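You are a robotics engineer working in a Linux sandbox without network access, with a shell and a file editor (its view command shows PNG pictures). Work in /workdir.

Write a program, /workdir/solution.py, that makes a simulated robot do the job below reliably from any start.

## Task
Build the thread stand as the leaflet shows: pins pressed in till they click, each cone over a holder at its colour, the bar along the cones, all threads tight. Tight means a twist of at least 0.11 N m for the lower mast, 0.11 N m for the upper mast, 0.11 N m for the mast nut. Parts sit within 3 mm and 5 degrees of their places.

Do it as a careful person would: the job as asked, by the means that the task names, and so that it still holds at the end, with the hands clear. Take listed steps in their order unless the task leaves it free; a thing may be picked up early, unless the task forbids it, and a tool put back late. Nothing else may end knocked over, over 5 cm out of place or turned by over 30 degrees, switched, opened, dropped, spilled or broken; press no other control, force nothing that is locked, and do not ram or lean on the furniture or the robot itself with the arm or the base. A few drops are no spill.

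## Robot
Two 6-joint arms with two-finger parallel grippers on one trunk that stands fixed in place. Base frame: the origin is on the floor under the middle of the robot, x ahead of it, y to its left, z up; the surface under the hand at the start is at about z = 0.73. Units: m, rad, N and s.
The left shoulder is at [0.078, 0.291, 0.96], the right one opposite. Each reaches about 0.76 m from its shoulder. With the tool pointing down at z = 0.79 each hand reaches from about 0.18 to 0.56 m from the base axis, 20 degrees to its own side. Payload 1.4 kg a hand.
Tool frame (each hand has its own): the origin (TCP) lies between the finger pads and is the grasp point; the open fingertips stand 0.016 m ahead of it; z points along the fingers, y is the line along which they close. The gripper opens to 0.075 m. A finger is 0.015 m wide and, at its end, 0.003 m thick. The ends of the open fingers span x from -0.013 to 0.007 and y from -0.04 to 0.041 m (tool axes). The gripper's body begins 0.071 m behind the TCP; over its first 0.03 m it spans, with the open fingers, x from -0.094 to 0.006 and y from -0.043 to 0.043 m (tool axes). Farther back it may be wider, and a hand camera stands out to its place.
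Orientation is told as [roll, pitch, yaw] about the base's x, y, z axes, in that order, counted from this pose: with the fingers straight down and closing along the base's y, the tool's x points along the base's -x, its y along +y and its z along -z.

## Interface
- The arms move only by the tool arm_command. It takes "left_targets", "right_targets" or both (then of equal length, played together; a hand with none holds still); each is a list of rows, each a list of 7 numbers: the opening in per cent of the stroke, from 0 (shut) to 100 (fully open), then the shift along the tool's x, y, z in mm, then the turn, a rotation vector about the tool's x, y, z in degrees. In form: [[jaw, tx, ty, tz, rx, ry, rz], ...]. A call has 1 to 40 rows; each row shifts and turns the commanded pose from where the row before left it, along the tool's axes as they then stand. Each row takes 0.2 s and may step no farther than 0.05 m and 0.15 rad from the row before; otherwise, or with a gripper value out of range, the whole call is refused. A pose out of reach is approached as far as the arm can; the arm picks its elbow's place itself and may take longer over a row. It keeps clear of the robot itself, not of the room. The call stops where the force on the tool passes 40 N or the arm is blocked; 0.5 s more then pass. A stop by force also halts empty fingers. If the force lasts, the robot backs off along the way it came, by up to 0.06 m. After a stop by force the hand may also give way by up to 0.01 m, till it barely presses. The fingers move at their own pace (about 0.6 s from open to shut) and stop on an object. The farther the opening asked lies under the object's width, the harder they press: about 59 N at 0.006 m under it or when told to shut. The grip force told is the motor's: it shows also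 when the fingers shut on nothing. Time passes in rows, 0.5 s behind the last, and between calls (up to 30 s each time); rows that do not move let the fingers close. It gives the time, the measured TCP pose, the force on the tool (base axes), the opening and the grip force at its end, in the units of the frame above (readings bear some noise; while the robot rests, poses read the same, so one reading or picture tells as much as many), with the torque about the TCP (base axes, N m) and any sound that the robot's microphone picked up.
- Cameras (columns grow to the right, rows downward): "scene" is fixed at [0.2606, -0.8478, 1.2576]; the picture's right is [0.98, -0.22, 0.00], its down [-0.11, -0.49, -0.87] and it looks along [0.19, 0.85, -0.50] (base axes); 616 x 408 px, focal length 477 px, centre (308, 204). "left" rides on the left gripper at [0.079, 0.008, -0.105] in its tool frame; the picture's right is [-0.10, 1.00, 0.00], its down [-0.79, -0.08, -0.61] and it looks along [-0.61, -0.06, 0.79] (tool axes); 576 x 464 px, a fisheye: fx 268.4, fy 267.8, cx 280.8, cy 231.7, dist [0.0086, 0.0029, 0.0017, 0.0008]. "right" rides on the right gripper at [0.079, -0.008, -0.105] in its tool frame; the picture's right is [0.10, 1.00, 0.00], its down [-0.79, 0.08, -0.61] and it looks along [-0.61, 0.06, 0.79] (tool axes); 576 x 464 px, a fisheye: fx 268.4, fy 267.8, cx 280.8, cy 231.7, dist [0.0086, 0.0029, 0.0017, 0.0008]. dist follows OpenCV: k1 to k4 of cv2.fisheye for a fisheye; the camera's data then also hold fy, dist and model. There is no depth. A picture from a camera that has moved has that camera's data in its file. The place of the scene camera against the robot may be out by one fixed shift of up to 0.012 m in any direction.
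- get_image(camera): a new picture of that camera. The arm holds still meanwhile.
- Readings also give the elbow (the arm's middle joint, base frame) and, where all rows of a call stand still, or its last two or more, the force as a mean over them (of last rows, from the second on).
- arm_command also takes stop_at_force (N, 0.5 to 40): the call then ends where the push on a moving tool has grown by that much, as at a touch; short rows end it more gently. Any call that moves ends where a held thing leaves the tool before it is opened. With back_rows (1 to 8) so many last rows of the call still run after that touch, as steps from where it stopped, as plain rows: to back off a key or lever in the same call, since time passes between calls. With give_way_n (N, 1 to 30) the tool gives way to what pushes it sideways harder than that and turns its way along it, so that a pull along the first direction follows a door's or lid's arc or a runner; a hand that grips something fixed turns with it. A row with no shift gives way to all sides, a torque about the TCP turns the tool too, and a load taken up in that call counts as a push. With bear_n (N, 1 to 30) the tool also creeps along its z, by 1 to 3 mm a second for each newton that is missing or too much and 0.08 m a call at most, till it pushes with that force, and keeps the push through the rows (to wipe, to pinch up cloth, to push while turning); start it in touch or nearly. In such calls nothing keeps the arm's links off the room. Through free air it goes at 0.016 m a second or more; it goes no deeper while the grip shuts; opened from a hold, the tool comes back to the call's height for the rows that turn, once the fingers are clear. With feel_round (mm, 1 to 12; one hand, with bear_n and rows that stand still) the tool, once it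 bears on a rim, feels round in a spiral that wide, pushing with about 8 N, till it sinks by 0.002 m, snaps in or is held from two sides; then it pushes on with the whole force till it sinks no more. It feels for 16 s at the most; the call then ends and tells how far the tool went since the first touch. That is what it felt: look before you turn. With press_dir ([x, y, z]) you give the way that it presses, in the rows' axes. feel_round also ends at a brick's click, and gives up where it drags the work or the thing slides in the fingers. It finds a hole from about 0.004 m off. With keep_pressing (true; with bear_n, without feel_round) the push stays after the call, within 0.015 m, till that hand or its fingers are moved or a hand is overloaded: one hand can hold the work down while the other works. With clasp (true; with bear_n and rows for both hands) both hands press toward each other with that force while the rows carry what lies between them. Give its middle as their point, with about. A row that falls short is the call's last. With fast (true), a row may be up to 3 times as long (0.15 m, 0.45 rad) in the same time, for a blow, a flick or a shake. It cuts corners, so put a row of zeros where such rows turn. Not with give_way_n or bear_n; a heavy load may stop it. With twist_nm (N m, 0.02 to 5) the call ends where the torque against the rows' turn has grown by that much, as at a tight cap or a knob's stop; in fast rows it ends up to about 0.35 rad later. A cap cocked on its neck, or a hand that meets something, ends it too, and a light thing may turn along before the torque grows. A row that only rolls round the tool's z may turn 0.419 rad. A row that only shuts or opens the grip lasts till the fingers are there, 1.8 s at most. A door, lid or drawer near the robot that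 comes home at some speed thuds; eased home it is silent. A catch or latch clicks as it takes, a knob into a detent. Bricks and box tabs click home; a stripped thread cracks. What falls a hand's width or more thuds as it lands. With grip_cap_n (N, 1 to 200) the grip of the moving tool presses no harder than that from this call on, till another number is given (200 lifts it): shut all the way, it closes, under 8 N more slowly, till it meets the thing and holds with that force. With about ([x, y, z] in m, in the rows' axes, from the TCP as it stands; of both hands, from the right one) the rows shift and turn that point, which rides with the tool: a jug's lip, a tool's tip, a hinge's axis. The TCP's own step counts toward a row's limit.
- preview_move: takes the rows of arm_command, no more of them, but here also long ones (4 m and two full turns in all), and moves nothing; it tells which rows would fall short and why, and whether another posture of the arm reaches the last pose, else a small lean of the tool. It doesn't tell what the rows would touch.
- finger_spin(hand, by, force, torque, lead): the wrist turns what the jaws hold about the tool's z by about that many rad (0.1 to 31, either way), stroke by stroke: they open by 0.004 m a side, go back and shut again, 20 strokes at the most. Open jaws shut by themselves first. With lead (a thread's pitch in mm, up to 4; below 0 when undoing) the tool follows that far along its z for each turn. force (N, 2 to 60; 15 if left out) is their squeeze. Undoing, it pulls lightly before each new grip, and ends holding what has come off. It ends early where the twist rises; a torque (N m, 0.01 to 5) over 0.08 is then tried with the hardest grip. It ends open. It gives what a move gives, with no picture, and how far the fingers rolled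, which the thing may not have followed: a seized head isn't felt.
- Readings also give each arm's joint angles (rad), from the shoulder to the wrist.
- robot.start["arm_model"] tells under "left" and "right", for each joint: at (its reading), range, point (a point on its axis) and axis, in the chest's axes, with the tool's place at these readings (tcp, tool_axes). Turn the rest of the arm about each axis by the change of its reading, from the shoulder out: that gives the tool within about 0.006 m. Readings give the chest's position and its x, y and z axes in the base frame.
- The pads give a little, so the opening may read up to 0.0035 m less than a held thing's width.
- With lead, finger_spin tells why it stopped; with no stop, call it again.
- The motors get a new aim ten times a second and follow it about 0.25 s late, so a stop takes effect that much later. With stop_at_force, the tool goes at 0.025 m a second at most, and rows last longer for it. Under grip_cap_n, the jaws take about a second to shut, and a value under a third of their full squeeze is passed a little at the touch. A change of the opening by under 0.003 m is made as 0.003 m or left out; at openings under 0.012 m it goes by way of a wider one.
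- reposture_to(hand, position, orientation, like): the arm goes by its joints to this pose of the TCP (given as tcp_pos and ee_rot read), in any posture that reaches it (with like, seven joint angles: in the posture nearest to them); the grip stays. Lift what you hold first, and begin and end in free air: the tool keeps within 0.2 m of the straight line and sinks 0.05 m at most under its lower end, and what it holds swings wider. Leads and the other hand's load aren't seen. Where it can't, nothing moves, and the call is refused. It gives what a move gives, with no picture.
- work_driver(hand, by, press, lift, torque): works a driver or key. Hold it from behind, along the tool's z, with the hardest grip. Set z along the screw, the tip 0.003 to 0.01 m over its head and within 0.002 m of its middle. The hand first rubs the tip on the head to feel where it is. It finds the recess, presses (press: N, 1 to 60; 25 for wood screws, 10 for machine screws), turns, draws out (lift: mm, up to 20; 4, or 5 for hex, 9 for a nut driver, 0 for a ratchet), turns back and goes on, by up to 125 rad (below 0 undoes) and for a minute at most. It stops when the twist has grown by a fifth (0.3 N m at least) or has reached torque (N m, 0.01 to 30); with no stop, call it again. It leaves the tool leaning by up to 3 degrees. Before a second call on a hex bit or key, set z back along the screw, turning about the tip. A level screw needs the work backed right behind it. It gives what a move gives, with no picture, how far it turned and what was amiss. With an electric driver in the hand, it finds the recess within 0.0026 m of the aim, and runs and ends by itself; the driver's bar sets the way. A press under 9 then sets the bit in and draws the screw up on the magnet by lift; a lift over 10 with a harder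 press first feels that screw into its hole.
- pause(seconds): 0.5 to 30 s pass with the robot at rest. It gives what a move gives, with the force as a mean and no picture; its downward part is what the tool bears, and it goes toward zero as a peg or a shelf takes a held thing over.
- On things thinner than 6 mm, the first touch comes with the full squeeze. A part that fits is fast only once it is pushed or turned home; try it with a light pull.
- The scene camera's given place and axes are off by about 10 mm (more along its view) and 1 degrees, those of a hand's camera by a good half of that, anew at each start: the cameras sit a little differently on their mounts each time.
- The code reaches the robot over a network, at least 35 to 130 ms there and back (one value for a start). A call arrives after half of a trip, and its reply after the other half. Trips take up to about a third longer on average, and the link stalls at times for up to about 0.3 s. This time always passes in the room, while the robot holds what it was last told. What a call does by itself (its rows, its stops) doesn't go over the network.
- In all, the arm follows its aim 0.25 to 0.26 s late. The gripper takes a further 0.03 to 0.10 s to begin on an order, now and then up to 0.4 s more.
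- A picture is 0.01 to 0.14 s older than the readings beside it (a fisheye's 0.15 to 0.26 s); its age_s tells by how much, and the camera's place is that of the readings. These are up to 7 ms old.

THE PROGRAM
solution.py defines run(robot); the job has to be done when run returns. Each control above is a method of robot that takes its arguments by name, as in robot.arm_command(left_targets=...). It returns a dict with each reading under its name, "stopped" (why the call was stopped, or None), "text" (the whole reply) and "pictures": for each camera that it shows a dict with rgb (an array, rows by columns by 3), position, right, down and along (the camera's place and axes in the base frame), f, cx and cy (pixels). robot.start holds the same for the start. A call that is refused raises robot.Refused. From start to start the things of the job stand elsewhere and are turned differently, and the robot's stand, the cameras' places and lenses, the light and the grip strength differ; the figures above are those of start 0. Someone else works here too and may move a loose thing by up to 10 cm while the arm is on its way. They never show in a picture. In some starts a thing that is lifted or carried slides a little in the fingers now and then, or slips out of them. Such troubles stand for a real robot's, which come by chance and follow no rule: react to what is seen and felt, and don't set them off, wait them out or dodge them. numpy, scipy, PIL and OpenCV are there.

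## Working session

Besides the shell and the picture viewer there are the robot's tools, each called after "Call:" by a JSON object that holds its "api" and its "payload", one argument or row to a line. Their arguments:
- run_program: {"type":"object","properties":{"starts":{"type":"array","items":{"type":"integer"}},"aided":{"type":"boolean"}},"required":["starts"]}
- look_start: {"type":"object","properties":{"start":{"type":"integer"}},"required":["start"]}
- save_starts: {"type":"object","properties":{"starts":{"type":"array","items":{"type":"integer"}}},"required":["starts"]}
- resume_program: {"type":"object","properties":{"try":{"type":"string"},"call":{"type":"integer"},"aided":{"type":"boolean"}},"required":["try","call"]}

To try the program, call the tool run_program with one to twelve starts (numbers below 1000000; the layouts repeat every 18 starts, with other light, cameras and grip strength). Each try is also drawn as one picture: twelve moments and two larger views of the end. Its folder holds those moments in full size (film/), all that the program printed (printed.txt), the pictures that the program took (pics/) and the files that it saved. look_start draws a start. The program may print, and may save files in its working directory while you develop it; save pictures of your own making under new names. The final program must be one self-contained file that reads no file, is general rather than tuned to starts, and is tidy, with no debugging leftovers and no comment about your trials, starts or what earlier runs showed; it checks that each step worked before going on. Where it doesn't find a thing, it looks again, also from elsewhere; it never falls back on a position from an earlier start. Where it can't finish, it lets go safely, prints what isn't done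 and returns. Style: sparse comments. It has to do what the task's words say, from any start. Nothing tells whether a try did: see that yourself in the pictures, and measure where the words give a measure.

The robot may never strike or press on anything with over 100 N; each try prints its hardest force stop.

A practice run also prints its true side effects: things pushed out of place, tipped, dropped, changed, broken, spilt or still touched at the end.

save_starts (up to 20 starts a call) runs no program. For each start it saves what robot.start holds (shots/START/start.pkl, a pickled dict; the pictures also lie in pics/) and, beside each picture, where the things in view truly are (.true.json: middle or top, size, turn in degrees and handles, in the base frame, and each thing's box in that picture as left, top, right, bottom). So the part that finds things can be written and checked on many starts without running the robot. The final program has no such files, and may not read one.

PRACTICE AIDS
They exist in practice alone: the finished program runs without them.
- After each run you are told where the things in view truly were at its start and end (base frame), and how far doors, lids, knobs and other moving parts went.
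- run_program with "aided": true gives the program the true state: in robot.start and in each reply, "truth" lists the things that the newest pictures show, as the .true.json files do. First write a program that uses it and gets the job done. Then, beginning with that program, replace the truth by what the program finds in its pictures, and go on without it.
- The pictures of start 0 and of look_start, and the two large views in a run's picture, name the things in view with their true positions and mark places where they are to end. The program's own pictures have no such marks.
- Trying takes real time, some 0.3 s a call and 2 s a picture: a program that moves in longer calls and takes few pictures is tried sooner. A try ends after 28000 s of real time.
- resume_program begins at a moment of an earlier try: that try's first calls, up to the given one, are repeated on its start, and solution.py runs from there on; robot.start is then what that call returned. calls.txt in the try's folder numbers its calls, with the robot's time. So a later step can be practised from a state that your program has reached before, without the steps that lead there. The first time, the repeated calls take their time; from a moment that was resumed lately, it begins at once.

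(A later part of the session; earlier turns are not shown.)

```bash
cd /workdir; wc -l src/*.py dev/*.py; ls runs | tail -30
```

```text
   154 src/10_geometry.py
   203 src/20_shapes.py
   201 src/30_vision.py
   297 src/40_arm.py
    81 src/50_plan.py
    94 src/60_job.py
   274 src/70_handle.py
   223 src/80_build.py
    90 dev/aid.py
     6 dev/build.py
    23 dev/e1.py
    13 dev/e10.py
    36 dev/e11.py
     3 dev/e12.py
    19 dev/e2.py
    53 dev/e3.py
    17 dev/e4.py
    28 dev/e5.py
    11 dev/e6.py
    19 dev/e7.py
    28 dev/e8.py
    21 dev/e9.py
     4 dev/ed.py
    21 dev/exp1.py
    28 dev/exp2.py
    24 dev/exp3.py
    46 dev/kin.py
    47 dev/kin2.py
    34 dev/lay.py
    55 dev/lib0.py
    13 dev/mont.py
    12 dev/show.py
     8 dev/t1.py
    12 dev/t10.py
    41 dev/t11.py
    17 dev/t12.py
    14 dev/t13.py
    14 dev/t14.py
    14 dev/t15.py
     9 dev/t16.py
    12 dev/t17.py
    14 dev/t18.py
    17 dev/t19.py
    42 dev/t2.py
    17 dev/t20.py
    14 dev/t21.py
    36 dev/t3.py
    25 dev/t4.py
    42 dev/t5.py
    13 dev/t6.py
    18 dev/t7.py
    30 dev/t8.py
    30 dev/t9.py
   100 dev/vis.py
  2717 total
002_start1
003_start0
004_start12
004_start9
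005_start12
005_start3
006_start12
006_start9
007_start12
008_start12
009_start12
009_start9
010_start12
011_start12
012_start12
013_start12
013_start4
014_start12
015_start9
016_start12
017_start12
018_start12
019_start9
020_start12
021_start12
022_start12
```

```bash
cd /workdir; cat src/00* 2>/dev/null; cat src/10_geometry.py src/20_shapes.py
```

```text
"""Builds the thread stand: pins, masts, holders, cones, guide bar and nut."""
import itertools
import math
from collections import namedtuple

import cv2
import numpy as np
from numpy.linalg import norm
from scipy.sparse.csgraph import dijkstra
from scipy.spatial.transform import Rotation as Rot

TABLE = 0.73
DOWN = np.diag([-1.0, 1.0, -1.0])
UP = np.array([0.0, 0.0, 1.0])
LEVEL = np.array([1.0, 1.0, 0.0])
DEG = math.pi / 180


class Trouble(Exception):
    """A step did not work."""


class Dropped(Trouble):
    """A part left the fingers."""


# ---------------------------------------------------------------- geometry

def unit(v):
    return np.asarray(v, float) / max(norm(v), 1e-12)


def wrap(angle, period=2 * math.pi):
    return (angle + period / 2) % period - period / 2


def rotv(v):
    return cv2.Rodrigues(np.asarray(v, float))[0]


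def pose(R=np.eye(3), p=(0, 0, 0)):
    T = np.eye(4)
    T[:3, :3], T[:3, 3] = R, p
    return T


def shift(x, y, z):
    return pose(p=(x, y, z))


def flat(x, y, yaw=0.0, z=TABLE):
    return pose(rotv([0, 0, yaw]), (x, y, z))


def raised(T, dz):
    return shift(0, 0, dz) @ T


def inv(T):
    return pose(T[:3, :3].T, -T[:3, :3].T @ T[:3, 3])


def tf(T, X):
    return np.asarray(X) @ T[:3, :3].T + T[:3, 3]


def twist(x):
    return pose(rotv(x[3:]), x[:3])


def untwist(T):
    return np.r_[T[:3, 3], Rot.from_matrix(T[:3, :3]).as_rotvec()]


def skew(p):
    return np.array([[0, -p[2], p[1]], [p[2], 0, -p[0]], [-p[1], p[0], 0]])


def adjoint(T):
    R = T[:3, :3]
    return np.block([[R, skew(T[:3, 3]) @ R], [np.zeros((3, 3)), R]])


def yaw_of(T):
    return math.atan2(T[1, 0], T[0, 0])


def lean_of(T):
    return math.acos(np.clip(T[2, 2], -1, 1))


def spread(*sigmas):
    return np.diag(np.square(sigmas))


def tool_pose(p, heading, tilt):
    """The fingers point down, lean by tilt towards heading, and close level."""
    return pose(rotv([0, 0, heading]) @ rotv([0, -tilt, 0]) @ DOWN, p)


class Kinematics:
    """One arm's joints as the robot's model gives them."""

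    def __init__(self, model, chest):
        pick = [0, 1, 3, 4, 5, 6]
        self.q0, self.limit = np.array(model["at"])[pick], np.array(model["range"])[pick]
        self.point = np.array(model["point"])[pick] + chest
        self.axis = np.array([unit(a) for a in np.array(model["axis"])[pick]])
        self.skews = np.array([skew(a) for a in self.axis])
        self.tool = pose(Rot.from_matrix(np.array(model["tool_axes"]).T).as_matrix(), model["tcp"] + chest)
        self.ref = np.array([0, 0, 1, 1, 1, 0]) * math.pi / 2
        T, P, A = self.chain(self.ref)
        self.foot = P[0]
        self.shoulder = np.array([P[1, 0] - P[0, 0], P[1, 2]])
        self.upper, self.fore = (P[2] - P[1])[[0, 2]], (P[3] - P[2])[[0, 2]]
        self.drop = P[3, 2] - P[4, 2]
        self.wrist = tf(inv(T), [P[5, 0], P[5, 1], P[4, 2]])
        self.sign = np.sign([A[0, 2], A[1, 1], A[2, 1], A[3, 1], A[4, 0], -A[5, 2]])

    def chain(self, q):
        """Tool pose, joint points and joint axes, for one posture or many."""
        angle = (np.asarray(q) - self.q0)[..., None, None]
        R = np.eye(3) + np.sin(angle) * self.skews + (1 - np.cos(angle)) * (self.skews @ self.skews)
        links = np.zeros(R.shape[:-2] + (4, 4))
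        links[..., :3, :3], links[..., 3, 3] = R, 1
        links[..., :3, 3] = self.point - (R @ self.point[..., None])[..., 0]
        for j in range(1, 6):
            links[..., j, :, :] = links[..., j - 1, :, :] @ links[..., j, :, :]
        R = links[..., :3, :3]
        points = (R @ self.point[..., None])[..., 0] + links[..., :3, 3]
        return links[..., 5, :, :] @ self.tool, points, (R @ self.axis[..., None])[..., 0]

    def fk(self, q):
        return self.chain(q)[0]

    def ik(self, T, margin=0.0):
        w = tf(T, self.wrist)
        az = math.atan2(w[1] - self.foot[1], w[0] - self.foot[0])
        R = rotv([0, 0, -az]) @ T[:3, :3]
        pitch = math.atan2(-R[0, 2], -R[2, 2])
        R = rotv([0, -pitch, 0]) @ R
        side, roll = math.atan2(R[1, 2], -R[2, 2]), math.atan2(R[0, 1], -R[0, 0])
        span = np.array([math.hypot(*(w - self.foot)[:2]) + self.drop * math.sin(pitch),
                         w[2] + self.drop * math.cos(pitch)]) - self.shoulder
        a, b, c = math.hypot(*self.upper), math.hypot(*self.fore), math.hypot(*span)
        if not 0.1 < c < (a + b) * math.cos(2 * margin):
            return None
        lean = math.atan2(*span)
        up = lean - math.acos((a * a + c * c - b * b) / (2 * a * c)) - math.atan2(*self.upper)
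        fore = lean + math.acos((b * b + c * c - a * a) / (2 * b * c)) - math.atan2(*self.fore)
        q = self.ref + self.sign * [az, up, fore - up, pitch - fore, side, roll]
        return q if np.all((q > self.limit[:, 0] + margin) & (q < self.limit[:, 1] - margin)) else None


# ---------------------------------------------------------------- the parts
# An edge sample is a row: point, tangent, and the colour step from the right to the left of the tangent
# as a camera sees it (zero where it may be any step).

DARK, LIGHT, ANY = (-1, -1, -1), (1, 1, 1), (0, 0, 0)
COLOURS = ("brown", "blue", "black", "red")
LABEL_STEP = {"brown": (0.1, -0.5, -0.8), "blue": (-0.7, -0.1, 0.7), "black": DARK, "red": (0.3, -0.7, -0.65)}
PLATE, BOSS, AXIS_Y = 0.019, 0.027, 0.007
STATIONS = (-0.145, -0.065, 0.065, 0.145)


def line(a, b, pitch, step=ANY):
    a, b = np.array(a, float), np.array(b, float)
    n = max(2, int(norm(b - a) / pitch))
    return np.c_[a + (np.arange(n)[:, None] + 0.5) / n * (b - a), np.tile(np.r_[unit(b - a), step], (n, 1))]


def ring(centre, r, n, step=ANY):
    a = (np.arange(n) + 0.5) * 2 * math.pi / n
    out = np.c_[np.cos(a), np.sin(a), 0 * a]
    return np.c_[centre + r * out, np.cross(UP, out), np.tile(step, (n, 1))]


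def corners(x0, x1, y0, y1, z):
    return np.array([(x0, y0, z), (x1, y0, z), (x1, y1, z), (x0, y1, z)])


class Lathe:
    """A turned part, given by its outline as (radius, height) in mm, and the bore in its top."""

    def __init__(self, outline, step=ANY, bore=0.0, rims=()):
        self.outline, self.step, self.bore, self.rims = np.array(outline) / 1000, step, bore / 1000, rims
        self.radius, self.height = self.outline.max(0)
        spans = [(a, b) for a, b in zip(self.outline, self.outline[1:]) if b[1] - a[1] > 0.002]
        self.solids, self.slices, balls = [], [], []
        for a, b in spans:
            cuts = np.linspace(a, b, int((b[1] - a[1]) / 0.03) + 2)
            for lo, hi in zip(cuts, cuts[1:]):
                self.solids.append((0, 0, 0, 0, max(lo[0], hi[0]), lo[1], hi[1]))
                self.slices.append(np.vstack([ring((0, 0, z), r, 12)[:, :3] for r, z in (lo, hi)]))
            for r, z in np.linspace(a, b, int((b[1] - a[1]) / 0.012) + 2):
                rim = ring((0, 0, z), r - 0.004, 8)[:, :3] if r > 0.005 else [(0, 0, z)]
                balls += [(*p[:2], np.clip(z, 0.004, self.height - 0.004), 0.004) for p in rim]
        self.balls = np.array(balls)

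    def radius_at(self, z):
        return float(np.interp(z, self.outline[:, 1], self.outline[:, 0]))

    def hides(self, X, eye):
        along = np.geomspace(0.0015, 0.12, 20)[:, None, None]
        P = X + along * (eye - X) / norm(eye - X, axis=1, keepdims=True)
        r = np.interp(P[..., 2], self.outline[:, 1], self.outline[:, 0], left=0, right=0)
        return (np.hypot(P[..., 0], P[..., 1]) < r - 0.0002).any(0)

    def edges(self, eye):
        rho, phi = math.hypot(eye[0], eye[1]), math.atan2(eye[1], eye[0])
        found = []
        for (r0, z0), (r1, z1) in zip(self.outline, self.outline[1:]):
            if z1 - z0 < 0.004:
                continue
            c = (r0 + (r1 - r0) / (z1 - z0) * (eye[2] - z0)) / max(rho, 1e-6)
            for side in (1, -1) if abs(c) < 0.98 else ():
                a = phi + side * math.acos(c)
                ends = [(r * math.cos(a), r * math.sin(a), z) for r, z in ((r0, z0), (r1, z1))]
                found.append(line(*ends[::side], 0.003, self.step))
        for r, z in np.array(self.rims).reshape(-1, 2) / 1000:
            found.append(ring((0, 0, z), r, int(np.clip(r * 2000, 12, 36))))
        if self.bore and eye[2] > self.height + 0.1 * rho:
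            found.append(ring((0, 0, self.height), self.bore, 16, DARK))
        E = np.vstack(found)
        return E[~self.hides(E[:, :3], eye)]


class Block:
    """A box that stands on its frame's origin."""

    def __init__(self, length, width, low, high):
        self.x, self.y, self.low, self.height = length / 2, width / 2, low, high
        self.radius = math.hypot(self.x, self.y)
        self.solids = [(0, 0, self.x, self.y, 0, 0, high)]
        cuts = np.linspace(-self.x, self.x, int(length / 0.04) + 2)
        self.slices = [np.vstack([corners(a, b, -self.y, self.y, z) for z in (low, high)])
                       for a, b in zip(cuts, cuts[1:])]
        r = high / 2
        self.balls = np.array([(x, y, r, r) for x in np.linspace(r - self.x, self.x - r, int(length / 0.015))
                               for y in (r - self.y, self.y - r)])

    def sides(self, eye):
        """The four top edges, and whether the side face under each is in view."""
        top = corners(-self.x, self.x, -self.y, self.y, self.height)
        seen = (eye[1] < -self.y, eye[0] > self.x, eye[1] > self.y, eye[0] < -self.x)
        return zip(top, np.roll(top, -1, 0), seen)


class Tinted(Block):
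    """A yellow or wooden block, with holes along its top."""

    def __init__(self, length, width, height, holes=()):
        super().__init__(length, width, 0, height)
        self.holes = holes

    def edges(self, eye):
        step, found = (0.5, 0.2, -0.8), []
        for a, b, seen in self.sides(eye):
            if eye[2] > self.height:
                found.append(line(a, b, 0.006, LIGHT if seen else step))
            elif seen:
                found.append(line(b, a, 0.006, step))
            if seen:
                found.append(line(a * (1, 1, 0), b * (1, 1, 0), 0.006, step))
        if eye[2] > self.height + 0.02:
            found += [ring((x, 0, self.height), r, 10, DARK) for x, r in self.holes]
        return np.vstack(found)


class Base(Block):
    def __init__(self):
        super().__init__(0.39, 0.11, 0.004, PLATE)
        self.solids += [(0, AXIS_Y, 0, 0, 0.013, 0, BOSS), (0, AXIS_Y, 0, 0, 0.004, 0, BOSS + 0.012)]
        self.order, self.filled = None, set()

    def edges(self, eye):
        found = [line(a, b, 0.007, LIGHT if seen else DARK) for a, b, seen in self.sides(eye)]
        for k, x in enumerate(STATIONS):
            if k not in self.filled:
                found.append(ring((x, AXIS_Y, PLATE), 0.004, 12, DARK))
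            label = corners(x - 0.025, x + 0.025, -0.051, -0.033, PLATE)
            step = LABEL_STEP[self.order[k]] if self.order else ANY
            found += [line(a, b, 0.004, step) for a, b in zip(label, np.roll(label, -1, 0))]
        return np.vstack(found)


PIN = Lathe([(3.2, 0), (3.9, 0.8), (3.9, 79.2), (3.2, 80)], rims=[(3.6, 0.4), (3.6, 79.6)])
LOWER = Lathe([(8.6, 0), (8.6, 110), (4, 110.1), (4, 122)], rims=[(8.6, 0), (8.4, 110), (3.7, 122)])
UPPER = Lathe([(8.6, 0), (8.6, 90), (4, 90.1), (4, 116)], rims=[(8.6, 0), (8.4, 90), (3.7, 116)])
HOLDER = Lathe([(22, 0), (21.5, 8), (15.5, 37)], LIGHT, bore=4.6, rims=[(22, 0), (15.5, 37)])
CONE = Lathe([(26, 0), (26, 8), (28.8, 9), (20.5, 93), (12.7, 99), (12, 110)], bore=9.5,
             rims=[(26, 0), (28.8, 9), (20.5, 93), (12.7, 99), (12, 110)])
NUT = Lathe([(13, 0), (13, 22), (12, 24)], DARK, rims=[(13, 0), (12.5, 23.5)])
BAR = Tinted(0.316, 0.018, 0.012, [(0, 0.0045)] + [(x, 0.0028) for x in STATIONS])
PIN_RACK = Tinted(0.18, 0.044, 0.028)
MAST_RACK = Tinted(0.11, 0.04, 0.016)

FAST, THREADED = (PIN, LOWER, UPPER), (LOWER, UPPER, NUT)
THREAD, TWIST = 0.004, 0.28

# How a part is held: the grasp's height and its way back from the middle, the opening to come with, the width held.
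Hold = namedtuple("Hold", "height back gape across")
HOLDS = {PIN: Hold(0.066, 0, 0.026, 0.008), LOWER: Hold(0.095, 0, 0.04, 0.018), UPPER: Hold(0.075, 0, 0.04, 0.018),
         HOLDER: Hold(0.023, 0, 0.066, 0.041), CONE: Hold(0.082, 0, 0.072, 0.046), NUT: Hold(0.0195, 0, 0.05, 0.026),
         BAR: Hold(0.0195, 0.04, 0.042, 0.018)}


class Thing:
    def __init__(self, name, shape, T):
        self.name, self.shape, self.T = name, shape, T
        self.seat = None

    @property
    def p(self):
        return self.T[:3, 3]


class Solids:
    """Distances from points to a set of things."""

    def __init__(self, things):
        rows = [(inv(t.T), s) for t in things for s in t.shape.solids]
        self.frames = np.array([T[:3] for T, _ in rows])
        self.size = np.array([s for _, s in rows], float)

    def distance(self, X):
        P = (X @ self.frames[:, :, :3].reshape(-1, 3).T).reshape(X.shape[:-1] + (-1, 3)) + self.frames[:, :, 3]
        cx, cy, hx, hy, r, z0, z1 = self.size.T
        dx, dy = np.abs(P[..., 0] - cx) - hx, np.abs(P[..., 1] - cy) - hy
        side = np.hypot(np.maximum(dx, 0), np.maximum(dy, 0)) + np.minimum(np.maximum(dx, dy), 0) - r
        cap = np.maximum(z0 - P[..., 2], P[..., 2] - z1)
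        return (np.hypot(np.maximum(side, 0), np.maximum(cap, 0)) + np.minimum(np.maximum(side, cap), 0)).min(-1)


# The finger in slices from its tip back: z, front x, back x, thickness.
FINGER = np.array([(16, 7, 2, 2.5), (8, 7, -7, 4.5), (0, 7, -13, 6), (-10, 7, -20, 8), (-25, 7, -33, 14),
                   (-40, 7, -52, 21), (-52, 7, -94, 25), (-71, 7, -94, 25)]) / 1000


def finger_slices(width):
    cuts = [[corners(back, front, side * width / 2, side * (width / 2 + thick), z)
             for z, front, back, thick in FINGER] for side in (1, -1)]
    body = [np.vstack([corners(-0.094, 0.008, y, y + 0.03, z) for z in (-0.062, -0.13)])
            for y in (-0.06, -0.03, 0, 0.03)]
    return [np.vstack(pair) for side in cuts for pair in zip(side, side[1:])] + body


def hand_balls(width, camera):
    fingers = [(3, 13.5, 2.5), (3, 7, 3), (-4, 6, 3), (3, -2, 4), (-9, -3, 4), (1, -14, 5), (-16, -14, 5),
               (-1, -28, 8), (-26, -28, 8), (-5, -45, 12), (-27, -45, 12), (-50, -49, 12),
               (-6, -63, 13), (-32, -63, 13), (-57, -63, 13), (-82, -63, 13)]
    balls = [(x, side * (width * 500 + r), z, r) for x, z, r in fingers for side in (1, -1)]
    balls += [(x, y, -87, 17) for x in (-9, -44, -79) for y in (-30, 0, 30)]
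    balls += [(-44, 0, -125, 42), (-44, 0, -165, 45), (20, 0, -122, 12), (50, 0, -118, 12)]
    return np.vstack([np.array(balls) / 1000, np.r_[tf(camera, (0, 0, -0.01)), 0.022]])
```

```bash
cd /workdir; cat src/30_vision.py
```

```text
# ---------------------------------------------------------------- seeing

class View:
    """A hand camera's picture; T is where the camera is held to be."""

    def __init__(self, picture):
        self.rgb = picture["rgb"]
        self.f, self.c = np.array([picture["f"], picture["fy"]]), np.array([picture["cx"], picture["cy"]])
        self.k = picture["dist"]
        axes = np.array([picture["right"], picture["down"], picture["along"]]).T
        self.T = pose(Rot.from_matrix(axes).as_matrix(), picture["position"])
        rows, cols = np.indices(self.rgb.shape[:2])
        self.inside = np.hypot(cols - self.c[0], rows - self.c[1]) < 280
        self.inside[:3] = self.inside[-3:] = self.inside[:, :3] = self.inside[:, -3:] = False
        gain = 170 / max(np.percentile(self.rgb[self.inside], 90), 30)
        self.img = cv2.GaussianBlur(self.rgb.astype(np.float32) * np.float32(gain), (0, 0), 0.6)
        self.covers, self.slopes = [], {}

    def pixels(self, X):
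        r = np.hypot(X[..., 0], X[..., 1]) + 1e-12
        t = np.arctan2(r, X[..., 2])
        bent = t * (1 + np.polyval(np.r_[self.k[::-1], 0], np.minimum(t * t, 2.0)))
        return X[..., :2] * (bent / r)[..., None] * self.f + self.c

    def project(self, X):
        return self.pixels(tf(inv(self.T), X))

    def rays(self, uv):
        m = (np.asarray(uv, float) - self.c) / self.f
        bent = t = norm(m, axis=-1, keepdims=True) + 1e-12
        for _ in range(4):
            t = bent / (1 + np.polyval(np.r_[self.k[::-1], 0], t * t))
        return np.concatenate([m / bent * np.sin(t), np.cos(t)], -1) @ self.T[:3, :3].T

    @staticmethod
    def sample(image, uv, how=cv2.INTER_LINEAR):
        grid = uv.astype(np.float32).reshape(-1, uv.shape[-2], 2)
        return cv2.remap(image, grid, None, how).reshape(uv.shape[:-1] + image.shape[2:])

    def cover(self, owner, T, slices):
        """Notes what a thing hides of the picture."""
        for X in slices:
            X = tf(inv(self.T) @ T, X)
            uv = self.pixels(X)
            if X[:, 2].min() > -0.02 and np.ptp(uv, axis=0).max() < 500:
                hull = cv2.convexHull(np.round(uv).astype(np.int32))
                self.covers.append((norm(X.mean(0)) if owner != "hand" else norm(X, axis=1).min(), owner, hull))
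        self.covers.sort(key=lambda c: -c[0])

    def depth(self, but=()):
        out = np.full(self.inside.shape, 9.0, np.float32)
        for distance, owner, hull in self.covers:
            if owner not in but:
                cv2.fillConvexPoly(out, hull, distance)
        return np.where(self.inside, cv2.erode(out, np.ones((5, 5), np.uint8)), 0).astype(np.float32)

    def slope(self, blur):
        if blur not in self.slopes:
            soft = cv2.GaussianBlur(self.img, (0, 0), blur)
            self.slopes[blur] = [cv2.Sobel(soft, cv2.CV_32F, *d, ksize=1) * (0.6 + 0.7 * blur)
                                 for d in ((1, 0), (0, 1))]
        return self.slopes[blur]


class Sight:
    """A shape's edges as one view should show them; the shape lies at offset in the frame T."""

    def __init__(self, view, depth, shape, T, offset=np.eye(4)):
        self.view = view
        C = inv(view.T) @ T
        E = shape.edges(inv(C @ offset)[:3, 3])
        E = np.c_[tf(offset, E[:, :3]), E[:, 3:6] @ offset[:3, :3].T, E[:, 6:]]
        X = tf(C, E[:, :3])
        uv = view.pixels(X)
        free = view.sample(depth, uv, cv2.INTER_NEAREST) > norm(X, axis=1)
        self.share = free.mean()
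        self.E, X, self.uv = E[free], X[free], uv[free]
        tangent = view.pixels(X + 1e-4 * self.E[:, 3:6] @ C[:3, :3].T) - self.uv
        self.tangent = tangent / (norm(tangent, axis=1, keepdims=True) + 1e-12)
        self.normal = self.tangent[:, ::-1] * (1, -1)
        D = np.stack([(view.pixels(X + 1e-5 * C[:3, k]) - self.uv) / 1e-5 for k in range(3)], -1)
        self.flow = np.concatenate([D, np.cross(self.E[:, None, :3], D)], -1)
        self.J = np.einsum("nk,nkj->nj", self.normal, self.flow)
        self.signed = self.E[:, 6:].any(1)
        self.step = (self.E[:, 6:] / (norm(self.E[:, 6:], axis=1, keepdims=True) + 1e-9)).astype(np.float32)

    def strength(self, G):
        return np.where(self.signed, np.maximum((G * self.step).sum(-1), 0), norm(G, axis=-1))

    def scores(self, moves, blur):
        """How well the picture bears out each small move of the shape."""
        uv = self.uv + (moves @ self.flow.reshape(-1, 6).T).reshape(len(moves), -1, 2)
        gx, gy = (self.view.sample(g, uv) for g in self.view.slope(blur))
        n = self.normal.astype(np.float32)
        across = self.strength(gx * n[:, :1] + gy * n[:, 1:])
        along = norm(gx * n[:, 1:] - gy * n[:, :1], axis=-1)
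        s = np.maximum(across - 0.7 * along, 0)
        return (s / (s + 12)).sum(1)

    def offsets(self, reach):
        """The way to the likeliest edge along each normal, in pixels, and its weight."""
        s = np.arange(-reach - 1, reach + 1.01, 0.5)
        P = sum(self.view.sample(self.view.img, self.uv + s[:, None, None] * self.normal + k * self.tangent)
                for k in (-1, 0, 1)) / 3
        S, s = self.strength(P[2:] - P[:-2]), s[1:-1]
        peaks = np.where((S[1:-1] >= S[:-2]) & (S[1:-1] > S[2:]), S[1:-1], 0)
        k = (np.minimum(peaks, 30) * np.exp(-0.5 * (s[1:-1, None] / (0.6 * reach)) ** 2)).argmax(0) + 1
        i = np.arange(len(k))
        a, b, c = S[k - 1, i], S[k, i], S[k + 1, i]
        return s[k] + 0.25 * np.clip((a - c) / (a - 2 * b + c - 1e-9), -1, 1), np.clip((peaks[k - 1, i] - 3) / 9, 0, 1)


class Fit:
    """The pose of joined things that best explains some views, from a guess T (covariance in its own axes)."""

    def __init__(self, views, things, T, cov, search=True):
        self.pieces = [(v, v.depth([t]), t.shape, inv(things[0].T) @ t.T) for v in views for t in things]
        self.guess, self.prior = T, np.linalg.inv(cov)
        self.T, self.info, self.score, self.count, self.share = T, np.zeros((6, 6)), 0.0, 0, 0.0
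        starts = self.search(cov) if search else [T]
        results = [self.refine(start) for start in starts]
        if results:
            _, self.T, self.info, self.score, self.count, self.share = max(results, key=lambda r: r[0])

    def sights(self, T):
        sights = [Sight(view, depth, shape, T, offset) for view, depth, shape, offset in self.pieces]
        return [s for s in sights if len(s.E) > 5]

    def search(self, cov):
        rng = np.random.default_rng(0)
        sights = self.sights(self.guess)
        if not sights:
            return []
        root = np.linalg.cholesky(cov)
        flow = np.vstack([s.J for s in sights]) @ root
        size, axes = np.linalg.eigh(flow.T @ flow / len(flow))
        size = np.sqrt(np.maximum(size, 1e-9))
        draws = rng.normal(size=(int(np.clip(150 * np.prod(np.maximum(size / 1.5, 1)), 200, 2500)), 6)) * 1.2
        grain = float(np.clip(np.prod(np.maximum(4 * size, 1.5)) ** (1 / 6) / 2, 1, 3))
        for blur in (round(grain), 1, 1):
            value = sum(s.scores(draws @ axes.T @ root.T, blur) for s in sights) - 0.5 * (draws ** 2).sum(1)
            best = []
            for k in np.argsort(-value)[:200]:
                if all(norm((draws[k] - other) * size) > 2.0 for other in best):
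                    best.append(draws[k])
                if len(best) == 5:
                    break
            jitter = rng.normal(size=(60, 6)) * np.minimum(0.8 * blur / size, 0.5) * (np.arange(60) > 0)[:, None]
            draws = np.vstack([b + jitter for b in best])
        return [self.guess @ twist(root @ axes @ b) for b in best[:3]]

    def refine(self, T):
        info, score, count, share, merit = np.zeros((6, 6)), 0.0, 0, 0.0, -np.inf
        for reach in (4, 3, 2, 2):
            sights = self.sights(T)
            if not sights:
                break
            J = np.vstack([s.J for s in sights])
            offset, weight = np.hstack([s.offsets(reach) for s in sights])
            off, move, sigma = untwist(inv(self.guess) @ T), np.zeros(6), 0.25 * reach
            for _ in range(4):
                w = weight / (1 + ((offset - J @ move) / sigma) ** 2) ** 2 / (2 * sigma) ** 2
                info = J.T @ (w[:, None] * J)
                move = np.linalg.solve(info + self.prior, J.T @ (w * offset) - self.prior @ off)
            T = T @ twist(move)
            hits = (weight * np.exp(-0.5 * ((offset - J @ move) / 0.7) ** 2)).sum()
            score, count, share = hits / len(J), len(J), max(s.share for s in sights)
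            merit = hits - 0.3 * count - 0.5 * (off + move) @ self.prior @ (off + move)
        return merit, T, info, score, count, share

    @property
    def cov(self):
        return np.linalg.inv(self.info + self.prior)


def camera_doubt(view, T, metres, radians):
    """What the doubt about a camera's pose means for a thing at T, in that thing's axes."""
    A = adjoint(inv(T) @ view.T)
    return A @ spread(*[metres] * 3, *[radians] * 3) @ A.T


def fingertips(views):
    """The two open fingertips in a camera's picture, from pictures with changing backgrounds."""
    grey = np.percentile([v.img.mean(-1) for v in views], 75, axis=0).astype(np.float32)
    cx, cy = views[0].c.astype(int)
    dark = np.percentile(grey[cy + 40:cy + 90, cx - 130:cx + 130], 15)
    light = np.percentile(grey[cy - 100:cy - 70, cx - 100:cx + 100], 40)
    fine = cv2.resize(grey, None, fx=4, fy=4, interpolation=cv2.INTER_CUBIC)
    tips = []
    for x0, x1 in ((cx - 125, cx), (cx + 10, cx + 135)):
        window = fine[4 * (cy - 70):4 * (cy + 30), 4 * x0:4 * x1]
        level = (dark + light) / 2
        for _ in range(2):
            _, parts = cv2.connectedComponents((window < level).astype(np.uint8))
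            rows, cols = np.nonzero(parts == np.bincount(np.r_[0, parts[-1][parts[-1] > 0]]).argmax())
            top, middle = rows.min(), cols[rows < rows.min() + 12].mean()
            level = (dark + np.median(window[max(top - 24, 0):top + 1, max(int(middle) - 20, 0):int(middle) + 20])) / 2
        tips.append((x0 + (middle - 1.5) / 4, cy - 70 + (top - 2) / 4))
    return np.array(tips)
```

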